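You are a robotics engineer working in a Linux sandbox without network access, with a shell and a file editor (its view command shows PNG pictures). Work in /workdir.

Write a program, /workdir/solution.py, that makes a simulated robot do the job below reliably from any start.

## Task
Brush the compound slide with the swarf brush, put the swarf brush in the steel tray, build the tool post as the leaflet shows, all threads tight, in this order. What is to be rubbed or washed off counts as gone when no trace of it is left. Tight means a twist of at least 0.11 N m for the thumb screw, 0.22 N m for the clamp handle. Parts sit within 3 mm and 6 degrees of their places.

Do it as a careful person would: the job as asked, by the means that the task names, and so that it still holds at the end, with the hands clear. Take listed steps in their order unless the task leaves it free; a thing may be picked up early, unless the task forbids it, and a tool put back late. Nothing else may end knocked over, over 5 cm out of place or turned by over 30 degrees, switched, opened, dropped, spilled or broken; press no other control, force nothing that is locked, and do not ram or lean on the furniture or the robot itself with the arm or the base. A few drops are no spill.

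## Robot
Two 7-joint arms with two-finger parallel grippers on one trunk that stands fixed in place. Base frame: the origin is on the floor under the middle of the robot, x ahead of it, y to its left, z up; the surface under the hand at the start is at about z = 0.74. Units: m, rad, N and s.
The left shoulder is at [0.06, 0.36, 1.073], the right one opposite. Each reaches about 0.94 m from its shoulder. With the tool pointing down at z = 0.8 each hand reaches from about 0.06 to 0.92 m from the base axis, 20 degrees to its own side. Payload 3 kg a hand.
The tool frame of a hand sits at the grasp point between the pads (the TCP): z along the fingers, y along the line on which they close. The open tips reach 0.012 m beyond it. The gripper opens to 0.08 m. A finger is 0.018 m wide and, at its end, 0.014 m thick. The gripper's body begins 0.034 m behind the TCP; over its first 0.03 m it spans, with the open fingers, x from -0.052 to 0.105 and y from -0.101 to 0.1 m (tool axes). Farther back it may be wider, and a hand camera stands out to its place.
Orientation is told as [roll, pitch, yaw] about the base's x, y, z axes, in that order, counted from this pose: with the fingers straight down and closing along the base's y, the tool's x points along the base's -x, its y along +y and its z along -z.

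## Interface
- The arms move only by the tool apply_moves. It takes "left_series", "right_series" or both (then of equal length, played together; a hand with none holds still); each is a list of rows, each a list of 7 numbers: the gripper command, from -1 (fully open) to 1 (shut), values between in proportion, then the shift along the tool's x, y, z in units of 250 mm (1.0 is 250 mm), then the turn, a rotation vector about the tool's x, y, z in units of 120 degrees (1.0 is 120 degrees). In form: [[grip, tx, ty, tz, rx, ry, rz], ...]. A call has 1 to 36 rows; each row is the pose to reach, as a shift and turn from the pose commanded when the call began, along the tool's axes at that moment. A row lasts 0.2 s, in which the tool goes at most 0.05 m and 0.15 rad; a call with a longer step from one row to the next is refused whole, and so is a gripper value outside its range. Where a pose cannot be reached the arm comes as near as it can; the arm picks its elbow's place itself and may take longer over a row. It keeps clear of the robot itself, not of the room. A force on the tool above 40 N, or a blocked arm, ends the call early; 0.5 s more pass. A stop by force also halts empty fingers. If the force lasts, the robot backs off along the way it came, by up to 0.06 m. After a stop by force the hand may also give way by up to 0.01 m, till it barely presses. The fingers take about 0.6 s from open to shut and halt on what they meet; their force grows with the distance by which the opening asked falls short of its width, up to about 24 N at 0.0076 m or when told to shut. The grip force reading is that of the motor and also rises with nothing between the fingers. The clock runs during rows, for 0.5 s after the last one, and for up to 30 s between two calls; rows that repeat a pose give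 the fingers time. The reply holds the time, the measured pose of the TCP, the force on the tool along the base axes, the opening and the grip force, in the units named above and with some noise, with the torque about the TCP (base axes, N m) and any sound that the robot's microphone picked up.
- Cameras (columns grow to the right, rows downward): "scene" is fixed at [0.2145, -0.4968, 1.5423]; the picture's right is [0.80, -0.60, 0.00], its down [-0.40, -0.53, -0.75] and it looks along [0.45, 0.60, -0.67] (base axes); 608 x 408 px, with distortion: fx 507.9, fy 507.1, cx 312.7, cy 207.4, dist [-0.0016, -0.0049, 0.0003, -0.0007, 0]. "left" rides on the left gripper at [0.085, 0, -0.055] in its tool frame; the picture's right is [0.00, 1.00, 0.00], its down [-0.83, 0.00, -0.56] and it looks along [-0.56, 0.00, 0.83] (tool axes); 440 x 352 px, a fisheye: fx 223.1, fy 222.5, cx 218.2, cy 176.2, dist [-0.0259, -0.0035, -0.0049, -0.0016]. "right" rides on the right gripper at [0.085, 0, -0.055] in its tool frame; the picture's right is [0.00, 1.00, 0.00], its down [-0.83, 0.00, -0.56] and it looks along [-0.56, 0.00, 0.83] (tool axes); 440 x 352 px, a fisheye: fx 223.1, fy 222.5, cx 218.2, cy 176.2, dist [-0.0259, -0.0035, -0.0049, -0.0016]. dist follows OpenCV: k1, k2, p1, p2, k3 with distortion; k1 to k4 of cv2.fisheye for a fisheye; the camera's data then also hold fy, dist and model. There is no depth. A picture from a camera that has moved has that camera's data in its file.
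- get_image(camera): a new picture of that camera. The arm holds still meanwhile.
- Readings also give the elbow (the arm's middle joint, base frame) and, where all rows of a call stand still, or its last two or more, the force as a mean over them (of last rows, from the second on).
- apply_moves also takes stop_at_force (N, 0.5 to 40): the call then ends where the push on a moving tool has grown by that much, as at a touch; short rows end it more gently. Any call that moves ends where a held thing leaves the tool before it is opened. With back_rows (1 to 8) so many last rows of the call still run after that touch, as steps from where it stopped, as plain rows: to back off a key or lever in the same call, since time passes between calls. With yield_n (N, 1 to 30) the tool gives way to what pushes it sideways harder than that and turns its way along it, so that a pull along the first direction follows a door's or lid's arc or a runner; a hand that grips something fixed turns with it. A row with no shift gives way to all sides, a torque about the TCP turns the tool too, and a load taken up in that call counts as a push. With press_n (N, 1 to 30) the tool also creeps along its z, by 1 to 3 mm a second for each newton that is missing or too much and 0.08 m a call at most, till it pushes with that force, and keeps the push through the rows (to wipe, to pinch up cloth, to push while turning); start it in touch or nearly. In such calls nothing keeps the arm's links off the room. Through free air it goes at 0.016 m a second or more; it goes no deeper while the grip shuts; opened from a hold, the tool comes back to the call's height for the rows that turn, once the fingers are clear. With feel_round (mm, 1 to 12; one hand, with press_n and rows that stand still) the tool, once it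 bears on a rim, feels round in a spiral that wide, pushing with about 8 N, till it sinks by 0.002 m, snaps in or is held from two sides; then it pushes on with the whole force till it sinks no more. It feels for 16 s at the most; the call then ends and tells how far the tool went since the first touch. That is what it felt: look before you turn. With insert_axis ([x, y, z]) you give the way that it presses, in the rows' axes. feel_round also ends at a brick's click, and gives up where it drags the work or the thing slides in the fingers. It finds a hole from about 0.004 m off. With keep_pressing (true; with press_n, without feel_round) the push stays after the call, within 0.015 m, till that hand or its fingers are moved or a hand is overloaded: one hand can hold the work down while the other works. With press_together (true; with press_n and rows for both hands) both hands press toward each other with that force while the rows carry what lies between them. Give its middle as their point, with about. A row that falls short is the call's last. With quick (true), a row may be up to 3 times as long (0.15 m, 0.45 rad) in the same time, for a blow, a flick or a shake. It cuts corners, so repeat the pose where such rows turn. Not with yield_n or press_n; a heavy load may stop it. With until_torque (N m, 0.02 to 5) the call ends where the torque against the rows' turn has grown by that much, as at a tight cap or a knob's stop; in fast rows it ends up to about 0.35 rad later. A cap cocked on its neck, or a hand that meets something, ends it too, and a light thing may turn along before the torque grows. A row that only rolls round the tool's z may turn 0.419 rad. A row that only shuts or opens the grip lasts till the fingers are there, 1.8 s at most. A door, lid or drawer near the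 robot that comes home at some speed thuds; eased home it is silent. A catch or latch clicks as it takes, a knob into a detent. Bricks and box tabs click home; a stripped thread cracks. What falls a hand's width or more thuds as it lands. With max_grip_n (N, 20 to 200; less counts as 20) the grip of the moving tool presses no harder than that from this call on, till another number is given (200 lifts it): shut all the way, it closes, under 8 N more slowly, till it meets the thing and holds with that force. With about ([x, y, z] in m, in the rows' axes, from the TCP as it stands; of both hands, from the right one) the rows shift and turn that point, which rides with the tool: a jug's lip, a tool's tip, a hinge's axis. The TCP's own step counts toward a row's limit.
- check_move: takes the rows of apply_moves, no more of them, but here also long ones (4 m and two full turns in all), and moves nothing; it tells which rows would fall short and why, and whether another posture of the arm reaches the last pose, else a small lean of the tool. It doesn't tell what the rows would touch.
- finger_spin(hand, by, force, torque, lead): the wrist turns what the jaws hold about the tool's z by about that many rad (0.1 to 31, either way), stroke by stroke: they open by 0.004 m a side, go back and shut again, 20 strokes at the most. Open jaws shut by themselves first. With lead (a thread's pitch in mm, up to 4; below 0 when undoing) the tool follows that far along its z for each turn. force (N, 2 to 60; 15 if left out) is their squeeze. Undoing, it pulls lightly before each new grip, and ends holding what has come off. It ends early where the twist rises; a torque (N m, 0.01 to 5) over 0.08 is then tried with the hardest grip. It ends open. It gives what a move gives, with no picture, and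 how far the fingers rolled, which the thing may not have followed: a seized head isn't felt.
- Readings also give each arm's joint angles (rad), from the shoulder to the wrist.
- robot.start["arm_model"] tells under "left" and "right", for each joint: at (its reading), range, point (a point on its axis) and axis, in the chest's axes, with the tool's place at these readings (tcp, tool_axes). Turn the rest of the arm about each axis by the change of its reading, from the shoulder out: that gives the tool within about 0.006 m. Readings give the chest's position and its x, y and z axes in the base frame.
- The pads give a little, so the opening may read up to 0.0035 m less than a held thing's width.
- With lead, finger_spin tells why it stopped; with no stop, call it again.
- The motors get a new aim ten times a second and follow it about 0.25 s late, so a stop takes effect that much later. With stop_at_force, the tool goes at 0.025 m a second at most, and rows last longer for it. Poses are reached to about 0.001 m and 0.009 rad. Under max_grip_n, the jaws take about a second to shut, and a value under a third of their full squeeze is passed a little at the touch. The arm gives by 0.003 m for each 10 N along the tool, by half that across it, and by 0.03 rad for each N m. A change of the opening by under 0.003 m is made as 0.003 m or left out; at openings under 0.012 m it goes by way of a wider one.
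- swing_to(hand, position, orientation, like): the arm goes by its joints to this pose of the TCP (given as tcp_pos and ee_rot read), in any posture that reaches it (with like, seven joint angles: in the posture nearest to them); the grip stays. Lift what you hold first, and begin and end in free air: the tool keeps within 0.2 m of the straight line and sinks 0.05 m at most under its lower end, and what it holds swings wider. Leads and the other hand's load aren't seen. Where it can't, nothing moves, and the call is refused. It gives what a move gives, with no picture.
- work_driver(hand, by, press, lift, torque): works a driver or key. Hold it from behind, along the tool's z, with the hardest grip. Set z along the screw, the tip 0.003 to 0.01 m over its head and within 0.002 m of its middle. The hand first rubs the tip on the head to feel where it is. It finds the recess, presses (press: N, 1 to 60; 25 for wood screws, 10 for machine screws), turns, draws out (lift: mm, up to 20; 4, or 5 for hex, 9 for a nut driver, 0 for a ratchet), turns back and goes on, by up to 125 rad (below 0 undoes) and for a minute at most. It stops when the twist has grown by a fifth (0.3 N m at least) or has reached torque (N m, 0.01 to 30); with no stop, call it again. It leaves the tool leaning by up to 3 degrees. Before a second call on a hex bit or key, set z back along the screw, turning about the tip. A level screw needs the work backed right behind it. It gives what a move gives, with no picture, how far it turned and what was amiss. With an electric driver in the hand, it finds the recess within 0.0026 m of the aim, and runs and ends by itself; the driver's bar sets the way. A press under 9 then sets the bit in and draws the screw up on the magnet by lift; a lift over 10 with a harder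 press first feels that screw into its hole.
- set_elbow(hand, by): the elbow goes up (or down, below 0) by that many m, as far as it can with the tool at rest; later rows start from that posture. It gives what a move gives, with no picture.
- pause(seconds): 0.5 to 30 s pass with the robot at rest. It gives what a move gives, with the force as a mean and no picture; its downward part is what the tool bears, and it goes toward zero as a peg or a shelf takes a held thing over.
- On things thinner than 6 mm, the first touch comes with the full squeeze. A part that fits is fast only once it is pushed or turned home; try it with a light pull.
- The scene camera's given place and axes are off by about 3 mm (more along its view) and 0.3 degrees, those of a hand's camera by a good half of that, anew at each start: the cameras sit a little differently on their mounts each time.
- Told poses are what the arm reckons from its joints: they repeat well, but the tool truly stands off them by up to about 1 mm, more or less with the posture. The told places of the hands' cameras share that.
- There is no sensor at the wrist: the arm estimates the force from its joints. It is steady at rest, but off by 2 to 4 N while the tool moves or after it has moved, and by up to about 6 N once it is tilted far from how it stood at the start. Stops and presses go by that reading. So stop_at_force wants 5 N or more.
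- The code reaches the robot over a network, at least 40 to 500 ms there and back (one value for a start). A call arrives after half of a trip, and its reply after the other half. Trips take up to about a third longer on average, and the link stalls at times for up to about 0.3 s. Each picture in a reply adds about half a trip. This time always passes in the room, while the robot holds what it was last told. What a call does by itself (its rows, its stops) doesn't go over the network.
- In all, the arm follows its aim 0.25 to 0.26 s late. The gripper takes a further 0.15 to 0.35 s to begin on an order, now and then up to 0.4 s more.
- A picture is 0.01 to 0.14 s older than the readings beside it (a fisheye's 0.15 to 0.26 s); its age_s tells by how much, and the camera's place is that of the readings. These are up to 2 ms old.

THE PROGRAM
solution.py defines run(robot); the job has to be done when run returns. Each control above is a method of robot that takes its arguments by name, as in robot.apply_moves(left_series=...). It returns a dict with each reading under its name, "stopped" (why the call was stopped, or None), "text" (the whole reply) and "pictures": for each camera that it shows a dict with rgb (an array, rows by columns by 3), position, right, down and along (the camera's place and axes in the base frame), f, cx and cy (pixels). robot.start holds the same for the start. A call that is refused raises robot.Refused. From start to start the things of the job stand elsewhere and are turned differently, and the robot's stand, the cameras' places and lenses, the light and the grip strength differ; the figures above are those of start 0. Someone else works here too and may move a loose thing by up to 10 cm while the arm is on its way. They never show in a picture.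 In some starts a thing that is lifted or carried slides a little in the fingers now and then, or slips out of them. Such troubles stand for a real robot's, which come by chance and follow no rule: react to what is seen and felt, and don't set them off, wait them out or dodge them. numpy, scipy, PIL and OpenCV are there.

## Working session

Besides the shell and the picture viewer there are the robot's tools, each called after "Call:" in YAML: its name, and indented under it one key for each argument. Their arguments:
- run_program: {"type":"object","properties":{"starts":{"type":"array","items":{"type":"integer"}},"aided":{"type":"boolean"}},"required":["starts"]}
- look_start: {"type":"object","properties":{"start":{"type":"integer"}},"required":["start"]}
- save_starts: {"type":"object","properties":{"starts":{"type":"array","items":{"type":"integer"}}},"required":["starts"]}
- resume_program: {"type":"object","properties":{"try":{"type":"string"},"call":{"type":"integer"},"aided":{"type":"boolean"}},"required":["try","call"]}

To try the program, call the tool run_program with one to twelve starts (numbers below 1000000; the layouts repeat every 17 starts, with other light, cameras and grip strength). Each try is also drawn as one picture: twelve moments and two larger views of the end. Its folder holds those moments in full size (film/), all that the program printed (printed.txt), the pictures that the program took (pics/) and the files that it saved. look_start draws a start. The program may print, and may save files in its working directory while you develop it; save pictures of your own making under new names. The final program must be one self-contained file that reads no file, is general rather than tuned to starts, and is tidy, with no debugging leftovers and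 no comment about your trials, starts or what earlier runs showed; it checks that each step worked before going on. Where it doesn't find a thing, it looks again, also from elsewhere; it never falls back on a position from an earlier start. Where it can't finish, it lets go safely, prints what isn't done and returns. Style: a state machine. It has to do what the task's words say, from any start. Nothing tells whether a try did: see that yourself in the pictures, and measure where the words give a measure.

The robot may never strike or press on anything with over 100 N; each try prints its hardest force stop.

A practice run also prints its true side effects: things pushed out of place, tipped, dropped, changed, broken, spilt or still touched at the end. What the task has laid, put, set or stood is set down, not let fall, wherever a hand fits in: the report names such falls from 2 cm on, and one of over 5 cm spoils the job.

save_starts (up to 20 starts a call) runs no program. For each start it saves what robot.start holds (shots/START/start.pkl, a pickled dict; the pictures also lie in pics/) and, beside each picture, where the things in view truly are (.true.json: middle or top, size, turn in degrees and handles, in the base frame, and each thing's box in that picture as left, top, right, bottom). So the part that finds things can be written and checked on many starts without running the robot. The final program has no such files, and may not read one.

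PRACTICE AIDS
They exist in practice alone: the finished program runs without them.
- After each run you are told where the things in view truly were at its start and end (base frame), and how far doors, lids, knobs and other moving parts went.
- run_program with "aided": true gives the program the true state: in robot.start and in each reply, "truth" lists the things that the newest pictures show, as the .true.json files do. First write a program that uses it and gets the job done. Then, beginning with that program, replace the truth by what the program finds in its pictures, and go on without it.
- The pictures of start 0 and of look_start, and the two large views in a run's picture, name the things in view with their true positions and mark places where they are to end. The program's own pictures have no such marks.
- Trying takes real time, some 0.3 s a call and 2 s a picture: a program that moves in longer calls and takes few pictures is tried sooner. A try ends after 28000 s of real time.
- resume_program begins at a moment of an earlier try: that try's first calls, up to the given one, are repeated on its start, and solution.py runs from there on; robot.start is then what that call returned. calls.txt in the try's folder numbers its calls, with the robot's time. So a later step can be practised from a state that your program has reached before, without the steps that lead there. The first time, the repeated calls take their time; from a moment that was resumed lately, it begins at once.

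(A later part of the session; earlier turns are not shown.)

```bash
cd /workdir && cat src/l*.py
```

```text
# ---------------------------------------------------------------- the job

# The turns at which a screw just lets its tool slide.
EASED = 3.65


class State(Enum):
    ORIENT = 'find the board'
    SURVEY = 'find the things'
    SECURE = 'stand the leaning screws in their rack'
    BRUSH = 'brush the compound slide'
    STOW = 'put the swarf brush in the tray'
    FIT = 'fit'
    ALIGN = 'align'
    SCREW_IN = 'screw in'
    TIGHTEN = 'tighten'
    RUN_DOWN = 'screw down'
    CLAMP = 'pull tight'
    INSPECT = 'inspect the tool post'
    RECOVER = 'empty the hands'
    FINISH = 'take the hands away'
    DONE = 'end'


@dataclass(eq=False)
class Step:
    state: State
    seat: Seat = None
    done: bool = False
    rounds: int = 0

    def __str__(self):
        return f'{self.state.value} the {self.seat.kind.name}' if self.seat else self.state.value


def all_steps():
    """The job in the leaflet's order. Screwing shakes what is loose, so parts are aligned as they get clamped."""
    pin, sleeve, turret, red, blue, *screws, washer, collar, handle = SEATS
    steps = [(State.BRUSH,), (State.STOW,)] + [(State.FIT, seat) for seat in (pin, sleeve, turret, red, blue)]
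    for screw, tool in zip(screws, (blue, red, blue, red)):
        steps += [(State.ALIGN, tool), (State.FIT, screw), (State.SCREW_IN, screw), (State.ALIGN, tool)]
    steps += [(State.TIGHTEN, screw) for screw in screws]
    steps += [(State.ALIGN, turret)] + [(State.FIT, seat) for seat in (washer, collar, handle)]
    steps += [(State.RUN_DOWN, handle), (State.ALIGN, turret), (State.CLAMP, handle), (State.INSPECT,)]
    return [Step(*step) for step in steps]


class Job(Worker):
    """The state machine: each state's method does its step, checks it and names the next state."""
    TRIES = 8

    def __init__(self, robot):
        super().__init__(robot)
        self.robot = robot
        self.steps, self.secured, self.turned = all_steps(), set(), Counter()
        self.setbacks, self.chance = Counter(), np.random.default_rng(0)
        self.surveys = 0
        self.swarf = self.vantage = self.unproven = self.counted = self.stood = None
        self.faults = []

    def run(self):
        """Go from state to state. A reckoning that comes to no result counts as a setback like any other."""
        state = State.ORIENT
        while state is not State.DONE:
            try:
                enter(self, state)
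                state = getattr(self, state.name.lower())()
            except (Setback, ArithmeticError, LookupError, ValueError) as setback:
                print(f'{state.name.lower()}: {setback}')
                trace('SETBACK', setback)
                self.setbacks[self.stage()] += 1
                state = State.RECOVER if self.tries() <= self.TRIES + 1 else State.DONE
        undone = dict.fromkeys([str(step) for step in self.open_steps()] + self.faults)
        print('Not done: ' + '; '.join(undone) if undone else 'The job is done.')

    def open_steps(self):
        fitted = self.bench.fitted if self.bench else {}
        return [step for step in self.steps if not (step.seat in fitted if step.state is State.FIT else step.done)]

    @property
    def step(self):
        return next(iter(self.open_steps()), None)

    def stage(self):
        return self.step, len(self.secured)

    def tries(self):
        return self.setbacks[self.stage()]

    def doubt(self, *shape):
        """Chance costs, so that what has failed is not tried in just the same way again."""
        return self.chance.uniform(0, min(self.tries(), 2), shape)

    def leaning(self):
        """The screws that lie against an edge, off which they may slip and roll away."""
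        tilts = {screw: angle_between(screw.pose[:3, 2], UP) for screw in self.bench.spare(SCREW)}
        return [screw for screw, tilt in tilts.items()
                if screw not in self.secured and min(abs(tilt - rest) for rest in SCREW.rests) > 5]

    def due(self):
        if self.leaning() and len(self.secured) < 7:
            return State.SECURE
        return self.step.state if self.step else State.FINISH

    def advance(self):
        self.step.done, self.unproven = True, None
        return self.due()

    def undo(self, seat):
        for step in self.steps:
            step.done &= step.seat is not seat

    def seated(self, seat, turns):
        """The pose of a part in its seat, which for a threaded one depends on the turns that it has had."""
        return shift(z=seat.short * max(1 - turns / seat.turns, 0) if seat.twist else 0) @ self.bench.seat_pose(seat)

    def sits(self, views):
        """Whether the views show the unproven part in its seat, as far down as it has been screwed."""
        seat, part = self.unproven
        seated = self.seated(seat, self.turned[seat])
        poses = [seated]
        if part.kind is HANDLE:
            poses = [seated @ turn('z', heading(inv(seated) @ part.pose)), with_lever(seated, views)]
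        allowed = 2.5 if part.kind in TOOLS else 1.3 if part.kind is TURRET else 0.95
        return misfit(self.bench, part, poses, views) < allowed

    def prove(self, arm, back=0):
        """See that the unproven part sits: from where the hand is, turned back by an angle, or else from either side too."""
        seat, part = self.unproven
        above = twirled(arm.pose, part.place, back)
        views = [self.look_from(arm, above)]
        if seat in self.bench.fitted:
            self.locate(self.bench.the(seat.carrier), views)
        if not self.sits(views):
            arm.set_opening(WIDE_OPEN)
            if not self.sits(views + [self.look_from(arm, shift(z=30) @ above @ shift(y=way)) for way in (60, -60)]):
                raise Setback(f'the {part.kind.name} does not sit in its place')

    def orient(self):
        if self.tries():
            for arm in self.arms:
                self.park(arm)
        self.bench = find_bench([arm.view(None if self.tries() else self.robot.start['pictures'][arm.side]) for arm in self.arms])
        return State.SURVEY

    def survey(self):
        views = self.look_around((0, 45, -45)[self.surveys % 3])
        if not self.surveys:
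            calibrate(self.bench, views, self.arms)
        if self.unproven:
            seat, part = self.unproven
            for carrier in dict.fromkeys((SLIDE, seat.carrier)):
                track(self.bench, self.bench.the(carrier), views)
            if self.sits(nearest_views(views, self.bench.seat_pose(seat)[:3, 3], 4)):
                self.bench.fitted[seat] = part
            elif part.kind is not HANDLE:
                self.bench.fitted.pop(seat, None)
            self.unproven = None
        find_things(self.bench, views, self.arms)
        for arm in self.arms:
            arm.offset = shift(*arm.pads)
        self.surveys += 1
        return self.due()

    def secure(self):
        screw = self.leaning()[0]
        holes = self.bench.stands(screw)
        if holes and self.tries() < 3:
            self.leave(*self.bring(screw, holes[0], self.doubt))
        self.secured.add(screw)
        return self.due()

    def brush(self):
        """Sweep ever deeper until two looks in a row find no swarf, or only the slide's own pattern stays."""
        brush, slide = self.bench.the(BRUSH), self.bench.the(SLIDE)
        arm, drop = self.bring(brush, self.bench.sweep(self.bench.terrain(brush)), self.doubt)
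        terrain = drop.route.terrain
        if self.swarf is None:
            points = apply(slide.pose, SWARF + [(x, y, 0.5) for x in ticks(40, 12) for y in ticks(34, 12)])
            self.vantage = inv(slide.pose) @ arm.vantage(points, terrain)
            self.swarf = self.look_at_swarf(arm, self.vantage, terrain)
        left = [1.0]
        for deeper in DIPS:
            drop = drop.route.drop(arm)
            if drop.place is not drop.route.goal:
                raise Setback('the swarf brush has turned in the fingers')
            self.sweep(arm, drop, deeper)
            left.append(swarf_left(self.swarf, self.look_at_swarf(arm, self.vantage, terrain)))
            if max(left[-2:]) < 0.3:
                break
        if left[-1] > 0.6 or left[-2] - left[-1] > 0.3:
            raise Setback('some swarf does not come off')
        return self.advance()

    def stow(self):
        brush = self.bench.the(BRUSH)
        arm, drop = self.bring(brush, self.bench.tray_place(), self.doubt)
        self.leave(arm, drop)
        self.locate(brush, [self.look_from(arm, shift(z=70) @ arm.pose)])
        if not self.bench.in_tray(brush):
            raise Setback('the swarf brush does not lie in the tray')
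        return self.advance()

    def fit(self):
        seat = self.step.seat
        parts = self.bench.spare(seat.kind)
        if not parts:
            raise Setback(f'no {seat.kind.name} is found')
        self.undo(seat)
        self.ease_off(seat, 0.3)
        part = parts[self.tries() // 2 % len(parts)]
        arm, drop = self.bring(part, self.bench.goal(seat), self.doubt)
        self.unproven, self.turned[seat], self.counted = (seat, part), 0, drop.local
        self.let_go(arm, drop.opening)
        self.prove(arm)
        self.bench.fitted[seat], self.unproven = part, None
        return self.due()

    def measure(self, seat):
        """How far a fitted part is off its seat, where 1 is just allowed."""
        views = self.look_at_post()
        self.locate(self.bench.the(seat.carrier), views)
        return misfit(self.bench, self.bench.fitted[seat], [self.bench.seat_pose(seat)], views)

    def screws_over(self, seat, turns):
        """The seats of the screws over a tool that have had clearly more than so many turns."""
        return [other for other in self.bench.fitted if seat.kind in TOOLS and other.kind is SCREW
                and other.pose[0, 3] == seat.pose[0, 3] and self.turned[other] > turns + 0.1]

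    def ease_off(self, seat, turns):
        """Back the screws over a tool out until they have no more than so many turns."""
        for other in self.screws_over(seat, turns):
            self.undo(other)
            self.wind(other, turns)

    def align(self):
        """See that a part lies well within its place; if not, ease off any screw that clamps it and slide it there."""
        step, seat = self.step, self.step.seat
        part, off, clamping = self.bench.fitted[seat], self.measure(seat), self.screws_over(seat, EASED)
        if off < min(0.45 + 0.1 * (step.rounds + len(clamping)), 1):
            return self.advance()
        step.rounds += 1
        if np.isinf(off) or step.rounds % 8 == 0:
            self.unproven = (seat, part) if part.kind in TOOLS and not self.screws_over(seat, 0) else None
            raise Setback(f'the {part.kind.name} does not stay in its place')
        if clamping:
            self.ease_off(seat, EASED)
            self.measure(seat)
        self.nudge(part, self.bench.seat_pose(seat), self.doubt)
        return self.due()

    def wind(self, seat, turns):
        """Turn a screw in or out till it has had so many turns; returns the arm."""
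        def reckon(had):
            screw.pose = shift(z=(self.seated(seat, had) - screw.pose)[2, 3]) @ screw.pose

        screw = self.bench.fitted[seat]
        reckon(0.45 * self.turned[seat] + 0.55 * turns)
        pick, run = self.reach_screw(screw, self.doubt)
        while abs(way := np.clip(360 * (turns - self.turned[seat]), -run, run)) > 10:
            self.grip_anew(pick, screw, max(-way, 0))
            self.stroke(pick.arm, screw.place, way)
            self.turned[seat] += (way - 2 * np.sign(way)) / 360
        self.turned[seat] = min(self.turned[seat], seat.turns)
        self.let_go(pick.arm, pick.opening)
        reckon(turns)
        return pick.arm

    def screw_in(self):
        """Give a screw all its turns and a little more."""
        seat = self.step.seat
        self.unproven = seat, self.bench.fitted[seat]
        self.prove(self.wind(seat, seat.turns + 1 / 6))
        return self.advance()

    def tighten(self):
        """Turn a screw until a stroke is resisted at once with the twist, and then snatch it round some more."""
        seat = self.step.seat
        screw = self.bench.fitted[seat]
        pick, run = self.reach_screw(screw, self.doubt)
        for _ in range(8):
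            self.grip_anew(pick, screw)
            if self.stroke(pick.arm, screw.place, run, seat.twist) < 26:
                break
        else:
            self.faults.append(str(self.step))
        for _ in range(7):
            self.grip_anew(pick, screw, snatch=min(run, 90))
        self.let_go(pick.arm, pick.opening)
        return self.advance()

    def overturn(self, seat):
        """The angle by which a threaded part has come past its last full turn."""
        return 360 * (self.turned[seat] - seat.turns)

    def count_turn(self, seat):
        """Count the angle by which the handle has come round on the slide since the last count, and return it."""
        before, self.counted = self.counted, inv(self.bench.the(SLIDE).pose) @ self.bench.fitted[seat].pose
        angle = clockwise(before[:3, 0], self.counted[:3, 0])
        self.turned[seat] += angle / 360
        trace('turned', angle, 'past', self.overturn(seat))
        return angle

    def swing(self, seat, angle, by_lever=False):
        """Turn the handle on by its hub, and look at it; returns how far the hand went, and whether the twist stopped it.

        Where friction is not enough, the fingers slip round the hub until one of them bears on the lever.
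        """
        handle = self.bench.fitted[seat]
        self.unproven = seat, handle
        pick, run = self.reach_fitted(handle, self.doubt, True, by_lever)
        arm, gap = pick.arm, by_lever * lever_gap(inv(pick.hold))
        self.grip_anew(pick, handle)
        swung, resisted = self.stroke(arm, handle.place, min(angle + gap, run), pace=5 if by_lever else 12), bool(arm.stopped)
        handle.pose = handle.pose @ turn('z', -max(swung - resisted * gap, 0))
        if by_lever:
            arm.set_opening(pick.opening)
            self.stroke(arm, handle.place, -12)
        self.let_go(arm, pick.opening)
        self.prove(arm, 35 * by_lever)
        return swung, resisted

    def run_down(self):
        """Turn the handle until it is about to bear on the collar, or no longer follows the fingers."""
        seat, swung = self.step.seat, 0
        for _ in range(40):
            if swung - self.count_turn(seat) > 20 or self.overturn(seat) > -90:
                return self.advance()
            swung, _ = self.swing(seat, -40 - self.overturn(seat))
        raise Setback('the clamp handle does not go down its thread')

    def clamp(self):
        """Pull the handle round until it twice holds out against well over its twist, or takes the heavy slide along."""
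        seat, slide = self.step.seat, self.bench.the(SLIDE)
        if self.stood is None:
            self.stood = slide.pose
        pull, resisted, held_out = PULL, True, 0
        for _ in range(20):
            if self.count_turn(seat) < 10 and not resisted:
                pull += 10
            if held_out == 2 or abs(heading(inv(self.stood) @ slide.pose)) > 3:
                return self.advance()
            _, resisted = self.swing(seat, pull, by_lever=True)
            held_out = held_out + 1 if resisted else 0
        raise Setback('the clamp handle does not get tight')

    def inspect(self):
        """See that the later steps have left the earlier parts in their places."""
        views = self.look_at_post()
        self.locate(self.bench.the(SLIDE), views)
        for seat, part in self.bench.fitted.items():
            if TURRET in (seat.kind, seat.carrier) and misfit(self.bench, part, [self.bench.seat_pose(seat)], views) > 1:
                self.faults.append(f'keep the {part.kind.name} in its place')
        return self.advance()

    def recover(self):
        """Empty the hands and take them off the work."""
        for arm in self.out:
            arm.rest()
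            holding = arm.asked == 0 and arm.opening > 1
            if holding and arm.load and arm.load not in (self.unproven or ()):
                self.put_away(arm, self.doubt)
            elif holding:
                self.let_go(arm, arm.opening + 5)
            elif self.bench:
                self.lose_load(arm)
                arm.feel(arm.pose @ shift(z=-BACK_OFF), 5, 15)
        if self.tries() >= self.TRIES:
            return State.FINISH
        return State.SURVEY if self.bench else State.ORIENT

    def finish(self):
        for arm in self.arms:
            self.park(arm)
        return State.DONE


def run(robot):
    Job(robot).run()
```

```bash
cd /workdir && cat src/k*.py src/b*.py
```

```text
# ---------------------------------------------------------------- taking, placing and turning

SURVEY_LANES = {'left': (260, 130, 0), 'right': (-390, -260, -130)}
PITCH, MOST_TWIST = 1.5, 0.6
# The angle by which a finger goes on once it has met the handle's lever.
PULL = 18
# Where else to try when a part lands on a rim: along the line of sight, which is less sure, and across it.
PECKS = np.array(sorted(((1.15 * (x + y % 2 / 2), y) for x in range(-6, 7) for y in range(-3, 4)),
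                        key=lambda at: np.hypot(at[0], 1.4 * at[1]))[1:61])
# What tilts in the fingers once it has landed on a rim, and is then best laid down flat.
FLIMSY = (WASHER,)
# How far from the board's middle a thing that slips from the fingers is still safe from the table's edge.
INLAND = np.array([95, 330])


def spiral(hand, middle, angle, pitch=0.0, pace=21):
    """Poses that turn the hand clockwise about the vertical through a point, sinking by the pitch for each turn."""
    angles = np.linspace(0, angle, int(abs(angle) // (pace if hand[2, 2] < -0.9999 else min(pace, 8))) + 2)[1:]
    return [shift(z=-pitch * part / 360) @ twirled(hand, middle, -part) for part in angles]


def clockwise(first, second):
    """The angle, from -90 on, by which the second direction lies clockwise of the first when seen from above."""
    return (np.degrees(np.arctan2(first[1], first[0]) - np.arctan2(second[1], second[0])) + 90) % 360 - 90


def lever_gap(grasps):
    """About the angle by which fingers at these poses on the handle's hub slip round it before one meets the lever."""
    return np.maximum((heading(grasps) + 90) % 180 - 28, 0)


class Worker:
    """Works on the bench with one arm at a time, while the other one waits aside."""

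    def __init__(self, robot):
        self.arms = [Arm(robot, 'left'), Arm(robot, 'right')]
        self.out, self.bench = list(self.arms), None

    def park(self, arm):
        if arm in self.out:
            terrain = self.bench.terrain(arm.load) if self.bench else Terrain(arm.pose[:3, 3], [])
            arm.travel(shift(470, 500 if arm.side == 'left' else -500, 1060) @ DOWN, terrain, 60)
            self.out.remove(arm)

    def use(self, arm):
        for other in self.arms:
            if other is not arm:
                self.park(other)
        self.out = [arm]

    def look(self, arm):
        view = arm.view()
        view.expect(self.bench.scene())
        return view

    def look_from(self, arm, pose):
        """A view from this pose, or from one higher up, nearer the shoulder or more upright where that is needed."""
        inward, terrain = unit((arm.chain.points[0] - pose[:3, 3]) * (1, 1, 0)), self.bench.terrain(arm.load)
        upright, changes = np.cross(pose[:3, 2], -UP), np.array(list(itertools.product(range(10), range(4))))
        poses = np.array([arm.raised(nudged(pose, np.r_[20 * way * inward, lean * upright / 3]), terrain)
                          for way, lean in changes])
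        arm.travel(poses[np.argmin(arm.chain.solve(poses)[1] + changes @ (0.25, 0.7))], terrain, 60)
        return self.look(arm)

    def look_around(self, aside):
        """Views of the whole bench from its near and from its far side, with their lanes shifted aside."""
        views = []
        for arm in sorted(self.arms, key=lambda arm: arm not in self.out):
            self.use(arm)
            arm.set_opening(WIDE_OPEN)
            lanes = SURVEY_LANES[arm.side]
            poses = [shift(-85, y + aside, 135) @ DOWN for y in lanes]
            poses += [shift(17, y + aside, 130) @ turn('y', -15) @ turn('z', 180) @ DOWN for y in lanes[::-1]]
            views += [self.look_from(arm, self.bench.board.pose @ pose) for pose in poses]
        return views

    def look_over(self, arm, hand):
        """Views of what is before the hand at this pose: from above on either side, and from close by."""
        side = np.sign(dot(hand[:3, 1], arm.pose[:3, 3] - hand[:3, 3]) + 1e-9)
        poses = [shift(z=80) @ hand @ shift(y=80 * way) for way in (side, -side)]
        return [self.look_from(arm, pose) for pose in poses + [shift(z=25) @ hand @ shift(z=-BACK_OFF)]]

    def locate(self, thing, views):
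        if not confirm(self.bench, thing, views):
            raise Setback(f'the {thing.kind.name} is no longer where it was')

    def locate_below(self, arm, thing, view):
        """Locate a thing in this view, or else from higher up."""
        above = shift(z=70) @ arm.pose
        for way in (0, 70, -70):
            if confirm(self.bench, thing, [view]):
                return
            view = self.look_from(arm, above @ shift(y=way))
        self.locate(thing, [view])

    def close_in(self, thing, route):
        """Look at the thing closely, following it if it lies otherwise than was thought; returns the pick."""
        views, sure = [], False
        while not sure and len(views) < 9:
            nearest = min(self.arms, key=lambda arm: norm(thing.place - arm.chain.points[0]))
            pick = route.pick(thing) or Pick(nearest, shift(*thing.place) @ DOWN)
            self.use(pick.arm)
            pick.arm.set_opening(max(pick.opening, 40))
            views += self.look_over(pick.arm, pick.hand)
            sure = confirm(self.bench, thing, views[-3:])
            if not sure and not find_nearby(self.bench, thing, views):
                break
        if sure and (pick := route.pick(thing)):
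            return pick
        self.bench.things.remove(thing)
        self.bench.mirages.append(thing)
        raise Setback(f'the {thing.kind.name} ' + ('cannot be got at' if sure else 'is not where it was seen'))

    def take(self, thing, route):
        """Grip the thing and lift it clear; returns the arm that holds it."""
        pick = self.close_in(thing, route)
        arm = pick.arm
        self.reach(arm, pick.hand, pick.opening)
        if pick.drag is not None:
            self.drag(arm, thing, pick.drag)
            raise Setback(f'the {thing.kind.name} had to be drawn into the open')
        arm.set_opening(0)
        trace('grip', thing.kind.name, arm.opening, 'for', pick.width, arm.force)
        missed = point_in(inv(arm.pose), pick.hand[:3, 3]) * (1, 0, 1)
        arm.square = arm.holds(pick.width)
        askew = arm.opening > 3 and abs(arm.opening - pick.width) < 8
        if not (arm.square or askew and arm.feel(shift(z=6) @ arm.pose, 2, 16)):
            raise Setback(f'the {thing.kind.name} is not between the fingers as meant')
        arm.load, arm.width = thing, pick.width if arm.square else arm.opening + 1
        arm.hold = arm.grasped = shift(*missed) @ pick.hold
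        self.lift(arm, route.terrain)
        self.feel_load(arm)
        return arm

    def lift(self, arm, terrain):
        """Raise the load clear of everything; from near the table's edge it goes in over the board on its way up."""
        board, start = self.bench.board.pose, shift(z=12) @ arm.pose
        place = point_in(inv(board), arm.load.place)[:2]
        inward, shares = board[:3, :2] @ (place.clip(-INLAND, INLAND) - place), np.arange(0, 1, 0.1)
        needed = arm.clear_heights(np.array([shift(*inward * share) @ start for share in shares]), terrain, 4) - start[2, 3]
        end = arm.raised(shift(*inward) @ start, terrain, max(needed.max(), 8))
        rise = ((needed - shares * (end - start)[2, 3]) / (1 - shares)).max()
        arm.move(shift(z=max(rise, 0)) @ start, end, stride=12, slack=20)

    def drag(self, arm, thing, way):
        """Press the shut fingertips lightly on a thing and draw it along."""
        arm.feel(shift(z=-12) @ arm.pose, 0.7)
        pressed = shift(z=-1.5) @ arm.pose
        arm.play([pressed] * 2 + between(pressed, shift(*way) @ pressed, 3), stop_at_force=3 * TOUCH)
        trace('dragged', arm.stopped, (arm.pose - pressed)[:3, 3], arm.force)
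        thing.pose = shift(*way) @ thing.pose
        self.let_go(arm, 0)

    def reach(self, arm, hand, opening):
        """Bring the opened fingers in along their length."""
        self.use(arm)
        before, terrain = hand @ shift(z=-BACK_OFF), self.bench.terrain()
        arm.set_opening(opening)
        arm.travel(arm.raised(before, terrain), terrain, 20)
        arm.move(before, stride=20)
        arm.feel(hand, 3, TOUCH + 2)
        trace('reached', arm.stopped or '', point_in(inv(arm.pose), hand[:3, 3]))
        if arm.short_of(hand) > 2.5:
            raise Setback('the fingers do not get round the thing')

    @staticmethod
    def feel_load(arm):
        if abs(arm.opening + 1 - arm.width) > 4:
            raise Setback(f'the {arm.load.kind.name} has slipped in the fingers')

    def check_load(self, arm):
        """Make sure that the load is still held, and see how; returns the view."""
        self.feel_load(arm)
        view = self.look(arm)
        check_hold(self.bench, arm, view)
        return view

    def carry(self, arm, route):
        """Bring the load over the place where it is best put, and make sure of both; returns the drop."""
        def hand():
            return shift(*drop.place.anchor.pose[:3, :3] @ drop.place.aside) @ drop.pose @ inv(arm.hold)

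        drop = route.drop(arm)
        for _ in range(4):
            planned = hand()
            arm.travel(arm.raised(planned, route.terrain), route.terrain, 20)
            view = self.check_load(arm)
            if drop.place.anchor is not self.bench.board:
                self.locate_below(arm, drop.place.anchor, view)
            change = step_between(planned, hand())
            if norm(change[:3]) < 3 and norm(change[3:]) < 0.08:
                return drop
            drop = route.drop(arm)
        raise Setback(f'the {arm.load.kind.name} does not keep still in the fingers')

    def bring(self, thing, goal, doubt):
        """Take a thing to its goal, by way of stops if need be; returns the arm, which still holds it, and the drop."""
        for _ in range(4):
            terrain = self.bench.terrain(thing)
            route = Route(thing.kind, goal, self.bench.stops(thing, terrain), terrain, self.arms, doubt)
            arm = next((arm for arm in self.arms if arm.load is thing), None) or self.take(thing, route)
            drop = self.deliver(arm, route)
            if drop.place is goal:
                return arm, drop
            self.leave(arm, drop)
        raise Setback(f'no hold is found to bring the {thing.kind.name} to its place')

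    def deliver(self, arm, route):
        """Carry the load on and, unless it is to work there, let it down; if it misses at first, look once more."""
        drop = self.carry(arm, route)
        if not drop.place.reaches and not self.lower(arm, drop, insist=False):
            drop = self.carry(arm, route)
            self.lower(arm, drop, insist=True)
        return drop

    def lower(self, arm, drop, insist):
        """Let the load down until it bears at its place, feeling for the way in where it catches above that.

        Unless told to insist, it gives up, and tells so, if the load lands on the first rim.
        """
        place, goal = drop.place, drop.pose @ inv(arm.hold)
        start, free = shift(*place.anchor.pose[:3, :3] @ place.aside) @ goal, max(place.catches, default=8) + 7
        arm.move(*(shift(z=height) @ start for height in (max(arm.pose[2, 3] - goal[2, 3], free), free + 12, free)))
        if any(place.aside):
            self.slide_in(arm, shift(z=2.5) @ start, shift(z=2.5) @ goal)
        across = unit(goal[:3, 1] * (1, 1, 0))
        pecks = PECKS[:12] if arm.load.kind in FLIMSY else PECKS
        shifts = iter([shift(*aside) for aside in pecks @ [np.cross(across, UP), across]])
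        twirls = iter([twirled(np.eye(4), drop.pose[:3, 3], way * angle) for angle in (2, 4, 6, 8) for way in (1, -1)])
        aim, jams, home = goal, 0, drop.lift + (3.5 if place.catches else 15)
        while (height := self.sink(arm, aim, place.catches)) > home or drop.run and not self.thread_on(arm, drop.run):
            rims = [catch for catch in place.catches if -6 < height - catch < (np.inf if catch == place.catches[0] else 3)]
            if rims and rims[0] == place.catches[0] and not insist:
                return False
            if rims:
                changes = twirls if place.keyed and rims[0] == place.catches[-1] else shifts
                aim = self.peck(arm, (change @ goal for change in changes), height)
            elif place.catches and (jams := jams + 1) < 5:
                arm.feel(shift(z=max(height - 8, -2)) @ aim, 0.7, 2 * TOUCH)
                trace('pushed', (arm.pose - aim)[:3, 3], arm.force)
            else:
                raise Setback(f'the {arm.load.kind.name} does not go down to its place')
        if place.catches and not drop.run:
            self.check_load(arm)
            off, tilt = norm(arm.load.place - drop.pose[:3, 3]), angle_between(arm.load.pose[:3, 2], drop.pose[:3, 2])
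            if off > drop.lift + 7 or tilt > 20:
                raise Setback(f'the {arm.load.kind.name} has given way in the fingers')
        return True

    @staticmethod
    def slide_in(arm, start, end):
        arm.feel(start, 4)
        arm.feel(end, 1.5)
        trace('slid in', arm.stopped, (arm.pose - end)[:3, 3], arm.force)
        if arm.short_of(end) > 2.5:
            raise Setback(f'the {arm.load.kind.name} does not go into its slot')

    @staticmethod
    def sink(arm, aim, catches):
        """Go down, slowest past the catches, until the load bears or is past the aim; returns the height over that."""
        heights = [arm.pose[2, 3] - aim[2, 3]]
        while heights[-1] > -4:
            heights.append(heights[-1] - (0.7 if any(-3 < heights[-1] - catch < 5 for catch in (*catches, 0)) else 2.2))
        arm.play([shift(z=height) @ aim for height in heights + heights[-1:]], stop_at_force=TOUCH)
        trace('sank', (arm.stopped or 'free')[:18], (arm.pose - aim)[:3, 3], arm.force, arm.opening)
        return arm.pose[2, 3] - aim[2, 3]

    @staticmethod
    def peck(arm, aims, height):
        """Try the aims gently in turn, from a rim at this height; returns the first at which the load goes in."""
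        for aim in aims:
            lifted = shift(z=aim[2, 3] + height + 2 - arm.pose[2, 3]) @ arm.pose
            poses = [lifted] * 2 + [shift(z=height + above) @ aim for above in (2, 2, 0.5, -1, -2.2, -2.2)]
            arm.play(poses, stop_at_force=3 * TOUCH)
            trace('peck', (arm.pose - aim)[:3, 3] - height * UP, arm.force, arm.stopped)
            if arm.pose[2, 3] - aim[2, 3] < height - 1.6:
                return aim
        raise Setback(f'the {arm.load.kind.name} does not find its way in')

    def thread_on(self, arm, run):
        """Turn the load by the run, and tell whether it then withstands a light pull; if not, turn it back."""
        start, middle = arm.pose, arm.load.place
        self.stroke(arm, middle, run)
        lifted = shift(z=5) @ arm.pose
        arm.feel(lifted, 0.7)
        caught = arm.short_of(lifted) > 3.3
        trace('pulled', caught, arm.short_of(lifted), arm.force)
        if not caught:
            arm.move(lifted, shift(z=5) @ start)
        return caught

    @staticmethod
    def let_go(arm, opening):
        arm.set_opening(opening)
        arm.load = None
        arm.move(arm.pose @ shift(z=-BACK_OFF), stride=10, slack=10)

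    def leave(self, arm, drop):
        thing = arm.load
        self.let_go(arm, drop.opening)
        thing.pose = drop.pose

    def lose_load(self, arm):
        """Reckon that what the hand held has fallen straight down, which is where to look for it first."""
        thing, arm.load = arm.load, None
        if thing:
            thing.pose = min(thing.pose, self.bench.terrain(thing).settled(thing.kind, thing.pose[None])[0],
                             key=lambda pose: pose[2, 3])

    def put_away(self, arm, doubt):
        """Set the load down at a stop, or, if it is not held as it should be, by touch on a bare spot."""
        thing, terrain = arm.load, self.bench.terrain(arm.load)
        arm.move(arm.raised(arm.pose, terrain, 10), stride=10, slack=30)
        stops = (self.bench.clearings(thing.kind, terrain) if thing.kind in FLIMSY else []) + self.bench.stops(thing, terrain)
        try:
            if not stops:
                raise Setback(f'no place is found to put the {thing.kind.name}')
            self.feel_load(arm)
            self.leave(arm, self.deliver(arm, Route(thing.kind, stops[0], stops[1:], terrain, self.arms, doubt)))
        except Setback:
            spots = apply(self.bench.board.pose, self.bench.bare_spots(terrain))
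            spot = min(spots, key=lambda spot: norm(spot - arm.chain.points[0]))
            hand = shift(*spot) @ turn('z', heading(arm.pose @ DOWN)) @ DOWN
            arm.travel(arm.raised(hand, terrain, 60), terrain, 20)
            arm.feel(hand, 2.5)
            self.let_go(arm, arm.opening + 12)

    def look_at_swarf(self, arm, vantage, terrain):
        slide = self.bench.the(SLIDE)
        arm.travel(arm.raised(slide.pose @ vantage, terrain), terrain, 60)
        view = self.check_load(arm)
        self.locate(slide, [view])
        view.expect(self.bench.scene())
        return swarf_grain(slide, view)

    @staticmethod
    def sweep(arm, drop, deeper):
        """One bout of strokes to and fro over the swarf."""
        slide, terrain = drop.place.anchor, drop.route.terrain
        middle = shift(z=drop.lift - deeper) @ drop.local @ inv(arm.hold)
        arm.travel(arm.raised(slide.pose @ middle, terrain), terrain, 20)
        arm.move(slide.pose @ middle, stride=10, slack=10)
        arm.move(*[slide.pose @ shift(*corner) @ middle for corner in [*STROKES, (0, 0)]], stride=16, slack=10)
        arm.move(shift(z=40) @ arm.pose, stride=16, slack=20)

    def best_grip(self, part, doubt, threaded=False, by_lever=False):
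        """The cost and the pick of the best grip on a part that is fitted, and how far the part can be turned then."""
        grasps = grasps_of(part.kind)
        upright = np.flatnonzero((grasps.poses[:, 2, 2] < -0.78) & (grasps.widths == grasps.widths[0]))
        firm = upright[np.argsort(grasps.costs[upright])[:700]]
        grasps = Grasps(grasps.poses[firm], grasps.widths[firm], grasps.costs[firm])
        place = Place(part, SPINS if threaded else symmetries(part.kind), threaded=threaded)
        table = Table(place, grasps, self.bench.terrain(part), self.arms)
        costs = table.costs[..., :len(symmetries(part.kind))] + (grasps.costs + doubt(*table.costs.shape[:2]))[..., None]
        costs += [[[2 * (arm not in self.out)]] for arm in self.arms]
        if by_lever:
            gaps = lever_gap(grasps.poses)[:, None]
            costs += np.where(15 * table.runs[..., :1] > gaps + PULL + 10, np.abs(gaps - 27) / 20, 30)
        cost, index = cheapest(costs)
        opening = np.roll(table.openings[index[1]], -index[2])[:table.runs[index] + 1].min()
        trace('plan stroke', self.arms[index[0]].side, cost, 'tilt', angle_between(table.hands[index[1:]][:3, 2], -UP), 'run', 15 * table.runs[index], 'opening', opening, grasps.poses[index[1]][:3, 3], heading(grasps.poses[index[1]]))
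        pick = Pick(self.arms[index[0]], table.hands[index[1:]], opening, inv(grasps.poses[index[1]]), grasps.widths[0])
        return cost, pick, 15 * table.runs[index]

    def reach_fitted(self, part, doubt, threaded=False, by_lever=False):
        """Bring the fingers round a part that is fitted; returns the pick, and how far the part can be turned then."""
        cost, pick, run = self.best_grip(part, doubt, threaded, by_lever)
        if np.isinf(cost):
            raise Setback(f'no way is found to grip the {part.kind.name}')
        self.reach(pick.arm, pick.hand, pick.opening)
        return pick, run

    def reach_screw(self, screw, doubt):
        """Bring the fingers round a screw to turn it, after a look at the turret, which swivels when screws are turned."""
        pick = self.best_grip(screw, doubt, threaded=True)[1]
        self.use(pick.arm)
        self.locate_below(pick.arm, self.bench.the(TURRET), self.look_from(pick.arm, pick.hand @ shift(z=-BACK_OFF)))
        return self.reach_fitted(screw, doubt, threaded=True)

    @staticmethod
    def grip_anew(pick, part, angle=0.0, snatch=0.0):
        """Take the opened fingers round a part to this angle from the pick, and shut them.

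        With a snatch they shut while the hand is already turning on by that much, which bites harder than a steady grip.
        """
        arm, start = pick.arm, twirled(pick.hand, part.place, -angle)
        here = arm.aim @ arm.offset
        turned = clockwise(pick.hand[:3, 1], here[:3, 1]) - angle
        back = [here, here, *spiral(start, part.place, turned)[::-1], start]
        onward = spiral(start, part.place, snatch, pace=max(snatch / 6.5, 1))
        arm.follow(back + onward, 4, [pick.opening] * len(back) + [0])
        trace('grip', part.kind.name, arm.opening, arm.force)
        if not arm.holds(pick.width):
            raise Setback(f'the {part.kind.name} is not between the fingers as meant')

    @staticmethod
    def stroke(arm, middle, run, twist=MOST_TWIST, pace=21):
        """Turn the hand about a point by the run, or until it is resisted with the twist; returns the angle."""
        start = arm.pose
        arm.play(spiral(start, middle, run, PITCH, pace), until_torque=twist)
        trace('stroke', twist, run, clockwise(start[:3, 1], arm.pose[:3, 1]), 'force', arm.force, 'STOP' if arm.stopped else '')
        return clockwise(start[:3, 1], arm.pose[:3, 1])

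    def nudge(self, part, pose, doubt):
        """Grip a fitted part and slide it the little way to this pose, or else just swivel it by one of its screws."""
        handholds = [thing for thing in self.bench.group(part) if thing is part or thing.kind is SCREW]
        held = min(handholds, key=lambda thing: self.best_grip(thing, doubt)[0] + 3 * (thing is not part))
        if held is not part:
            pose = shift(*part.place - pose[:3, 3]) @ pose
        pick, _ = self.reach_fitted(held, doubt)
        self.grip_anew(pick, held)
        pick.arm.feel(pose @ inv(part.pose) @ pick.hand, 1, 2 * TOUCH)
        self.bench.move(part, pose)
        self.let_go(pick.arm, pick.opening)

    def look_at_post(self):
        """Views of the tool post from the near side, by the arm that is at work."""
        arm, middle = self.out[0], self.bench.the(TURRET).place
        arm.set_opening(WIDE_OPEN)
        return [self.look_from(arm, shift(*middle + (-30, way, 110)) @ turn('z', -way / 2) @ DOWN) for way in (70, 0, -70)]


# ---------------------------------------------------------------- the things of the job

@dataclass(eq=False)
class Kind:
    """The build of one sort of thing, in its own frame: z up when it stands as it is meant to.

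    It rests on a flat top at the tilts in rests, and may be met at those in leans; a tilt is about y, or a
    pair about y and x. It looks the same again after a turn of repeat about z, which is 0 for round things.
    """
    name: str
    shapes: list
    spacing: float = 3.0
    rests: tuple = (0,)
    leans: tuple = ()
    repeat: float = 360

    @cached_property
    def creases(self):
        """The sharp edges, without those where a shape runs flush into another of its look."""
        kept = []
        for shape in self.shapes:
            rows, alike = shape.creases(self.spacing), [other for other in self.shapes if other.look == shape.look]
            points, _, first, second = rows.transpose(1, 0, 2)
            ahead, left, right = (np.min([other.distance(points + 0.3 * way) for other in alike], 0) < 0
                                  for way in (first + second, first - second, second - first))
            kept.append(rows[ahead | ~(left | right) | (dot(first, second) > 0.5)])
        return np.concatenate(kept)

    @cached_property
    def skin(self):
        """Surface points, their normals and the look at each."""
        patches = [shape.skin(self.spacing) for shape in self.shapes]
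        looks = np.concatenate([shape.looks_at(rows[:, 0]) for shape, rows in zip(self.shapes, patches)])
        points, normals = np.concatenate(patches).transpose(1, 0, 2)
        bare = np.min([shape.distance(points + 0.3 * unit(normals)) for shape in self.shapes], 0) > 0
        return points[bare], normals[bare], looks[bare]

    @cached_property
    def radius(self):
        return max(norm(shape.corners()).max() for shape in self.shapes)


@dataclass(eq=False)
class Thing:
    kind: Kind
    pose: np.ndarray

    @property
    def place(self):
        return self.pose[:3, 3]

    def shapes(self):
        return [shape.moved(self.pose) for shape in self.kind.shapes]

    def outline(self, eye):
        """Rows of point, tangent and two normals along all lines that may show as edges."""
        eye = point_in(inv(self.pose), eye)
        rows = np.concatenate([self.kind.creases] + [s.limbs(eye, self.kind.spacing) for s in self.kind.shapes])
        rows = rows @ self.pose[:3, :3].T
        rows[:, 0] += self.place
        return rows


def board_shapes():
    shapes = [block((-140, 140), (-360, 360), (-15, 0), 'board'),
              block((-99, -71), (-125.6, 34.4), (0, 15.5), 'fixture', [(*at, 4.1) for at in RACK_HOLES]),
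              block((-99, -71), (-169.6, -141.6), (0, 7.5), 'fixture', [(*PIN_STAND, 4.2)]),
              post((0, 9), 5.7, 'fixture', at=HANDLE_PEG)]
    shapes += [post((0, 8), 5.1, 'fixture', at=at) for at in PEGS]
    for x, y in itertools.product((-1, 1), repeat=2):
        shapes += [block((25 + 14 * x, 25 + 44 * x), (-10.3 + 74 * y, -10.3 + 84 * y), (0, 5.5), 'fixture'),
                   block((25 + 34 * x, 25 + 44 * x), (-10.3 + 54 * y, -10.3 + 74 * y), (0, 5.5), 'fixture')]
    for (x, y), along in itertools.product(((35, 231.5), (40, -200.3)), (-25, 25)):
        shapes.append(block((x + along - 4, x + along + 4), (y - 13, y + 13), (0, 7), 'fixture'))
    return shapes + [block((-105.5, -64.5), (y - 4, y + 4), (0, 6), 'fixture') for y in (122, 227)]


def turning_tool(colour):
    return Kind(f'{colour} tool', [block((-52, 44), (-6, 6), (-6, 6), colour),
                                   block((44, 56), (-5, 6), (-6, 5), 'tip')], 4)


RACK_HOLES = [(-85, 20.4), (-85, -23.6), (-85, -67.6), (-85, -111.6)]
PIN_STAND = (-85, -155.6)
PEGS = [(-85, -205.6), (-85, -257.8), (-85, -312.6)]
HANDLE_PEG = (21.3, -275.2)
HANDLE_BALL = (70, 0, 26)
PIN_HOLE = (-19, -19)
SCREW_HOLES = [(22.5, 22.5), (-22.5, -22.5), (22.5, -22.5), (-22.5, 22.5)]
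TABLE_TOP = -15

TABLE = Kind('table', [block((-200, 400), (-800, 800), (-50, TABLE_TOP), 'table')], 50)
LEAFLET = Kind('leaflet', [block((-211, 211), (0, 302), (-2, 0), 'paper').moved(foot @ turn('x', 62))
                           for foot in (turn('z', -90), shift(284) @ turn('z', 90))], 12)
BOARD = Kind('board', board_shapes(), 7)
TRAY = Kind('tray', [block((-136, 136), (-37, 37), (0, 4), 'tray')]
            + [block((-130, 130), (34 * side, 37 * side), (4, 18), 'tray') for side in (-1, 1)]
            + [block((133 * side, 136 * side), (-31, 31), (4, 18), 'tray') for side in (-1, 1)], 8, repeat=180)
SLIDE = Kind('compound slide', [
    block((-105, 45), (-35, 35), (-13, 0), 'slide', [(*PIN_HOLE, 4.2)]),
    block((-101, 41), (-30.5, 30.5), (-26, -13), 'dark'),
    post((0, 70.5), 6, 'chrome'),
    rod((-105, 0, -12), (-121.5, 0, -12), 12, 'chrome'),
    block((-135, -129), (-29, 29), (-16.5, -7.5), 'chrome'),
    rod((-135, 22.3, -12), (-165, 22.3, -12), 4, 'chrome')], 5)
BRUSH = Kind('swarf brush', [
    block((-104, 6), (-4.6, 4.6), (-5, 5), 'green'),
    *flanks([(-104, 4.6), (-86, 9.7), (-41, 7), (-13, 8.2), (6, 17.6)], (-5, 5), 'green'),
    block((6, 19), (-17.6, 17.6), (-5, 5), 'green'),
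    block((19, 46), (-18.5, 18.5), (-7, 7), 'ferrule'),
    block((46, 98), (-18, 18), (-6, 6), 'bristle')], 4)
PIN = Kind('index pin', [post((-10.5, 10.5), 3.6, 'chrome')], 1.6, (0, 90), (45,), 0)
SLEEVE = Kind('centre sleeve', [post((-20.5, 20.5), 9.6, 'brass', 6.4)], 3, (0, 90), (25, 65), 0)
TURRET = Kind('tool turret', [
    block((-29, 29), (-29, 29), (7, 21), 'dark', [(0, 0, 10.1)] + [(*at, 4) for at in SCREW_HOLES]),
    block((-16, 16), (-16, 16), (-10, 7), 'dark'),
    block((-29, 29), (-29, 29), (-21, -10), 'dark', [(0, 0, 10.1)])],
    4, (0,), (15,), 90)
TOOLS = RED_TOOL, BLUE_TOOL = turning_tool('red'), turning_tool('blue')
SCREW = Kind('thumb screw', [post((-5.6, 5.4), 8.7, 'chrome'), post((-35.5, -5.6), 3.6, 'dark')],
             2.5, (0, 80.2, 180), (25, 50, 65, 95, 110), 0)
WASHER = Kind('thrust washer', [post((-1.7, 1.7), 12.8, 'brass', 6.1)], 2.5, (0,), (25, 50), 0)
COLLAR = Kind('spacing collar', [post((-6.8, 6.8), 11.6, 'chrome', 6.3)], 2.5, (0, 90), (22, 45, 68), 0)
HANDLE = Kind('clamp handle', [
    post((-18, 0), 13.7, 'dark'),
    post((0, 18), 12.1, 'dark'),
    rod((12, 0, 10.9), (62, 0, 23.2), 3.4, 'chrome'),
    ball(HANDLE_BALL, 9.7, 'dark')], 3, (), (5, 40, 165, (0, 90), (0, -90), (-9, 90), (-9, -90), (0, 135), (0, -135)))
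LEVER = Kind('lever of the clamp handle', HANDLE.shapes[2:], 2)
LYING = ((3, 90), (3, -90))
REVERSIBLE = (PIN, SLEEVE, WASHER, COLLAR)

# Where the board's holes, pegs and bars hold things.
STANDS = {SCREW: [shift(*at, 36) for at in RACK_HOLES], PIN: [shift(*PIN_STAND, 10.5)],
          SLEEVE: [shift(*PEGS[0], 20.5)], WASHER: [shift(*PEGS[1], 8.6)], COLLAR: [shift(*PEGS[2], 7)],
          HANDLE: [shift(*HANDLE_PEG, 19)], BRUSH: [shift(-85, 156, 13.5) @ turn('z', -90)]}
```

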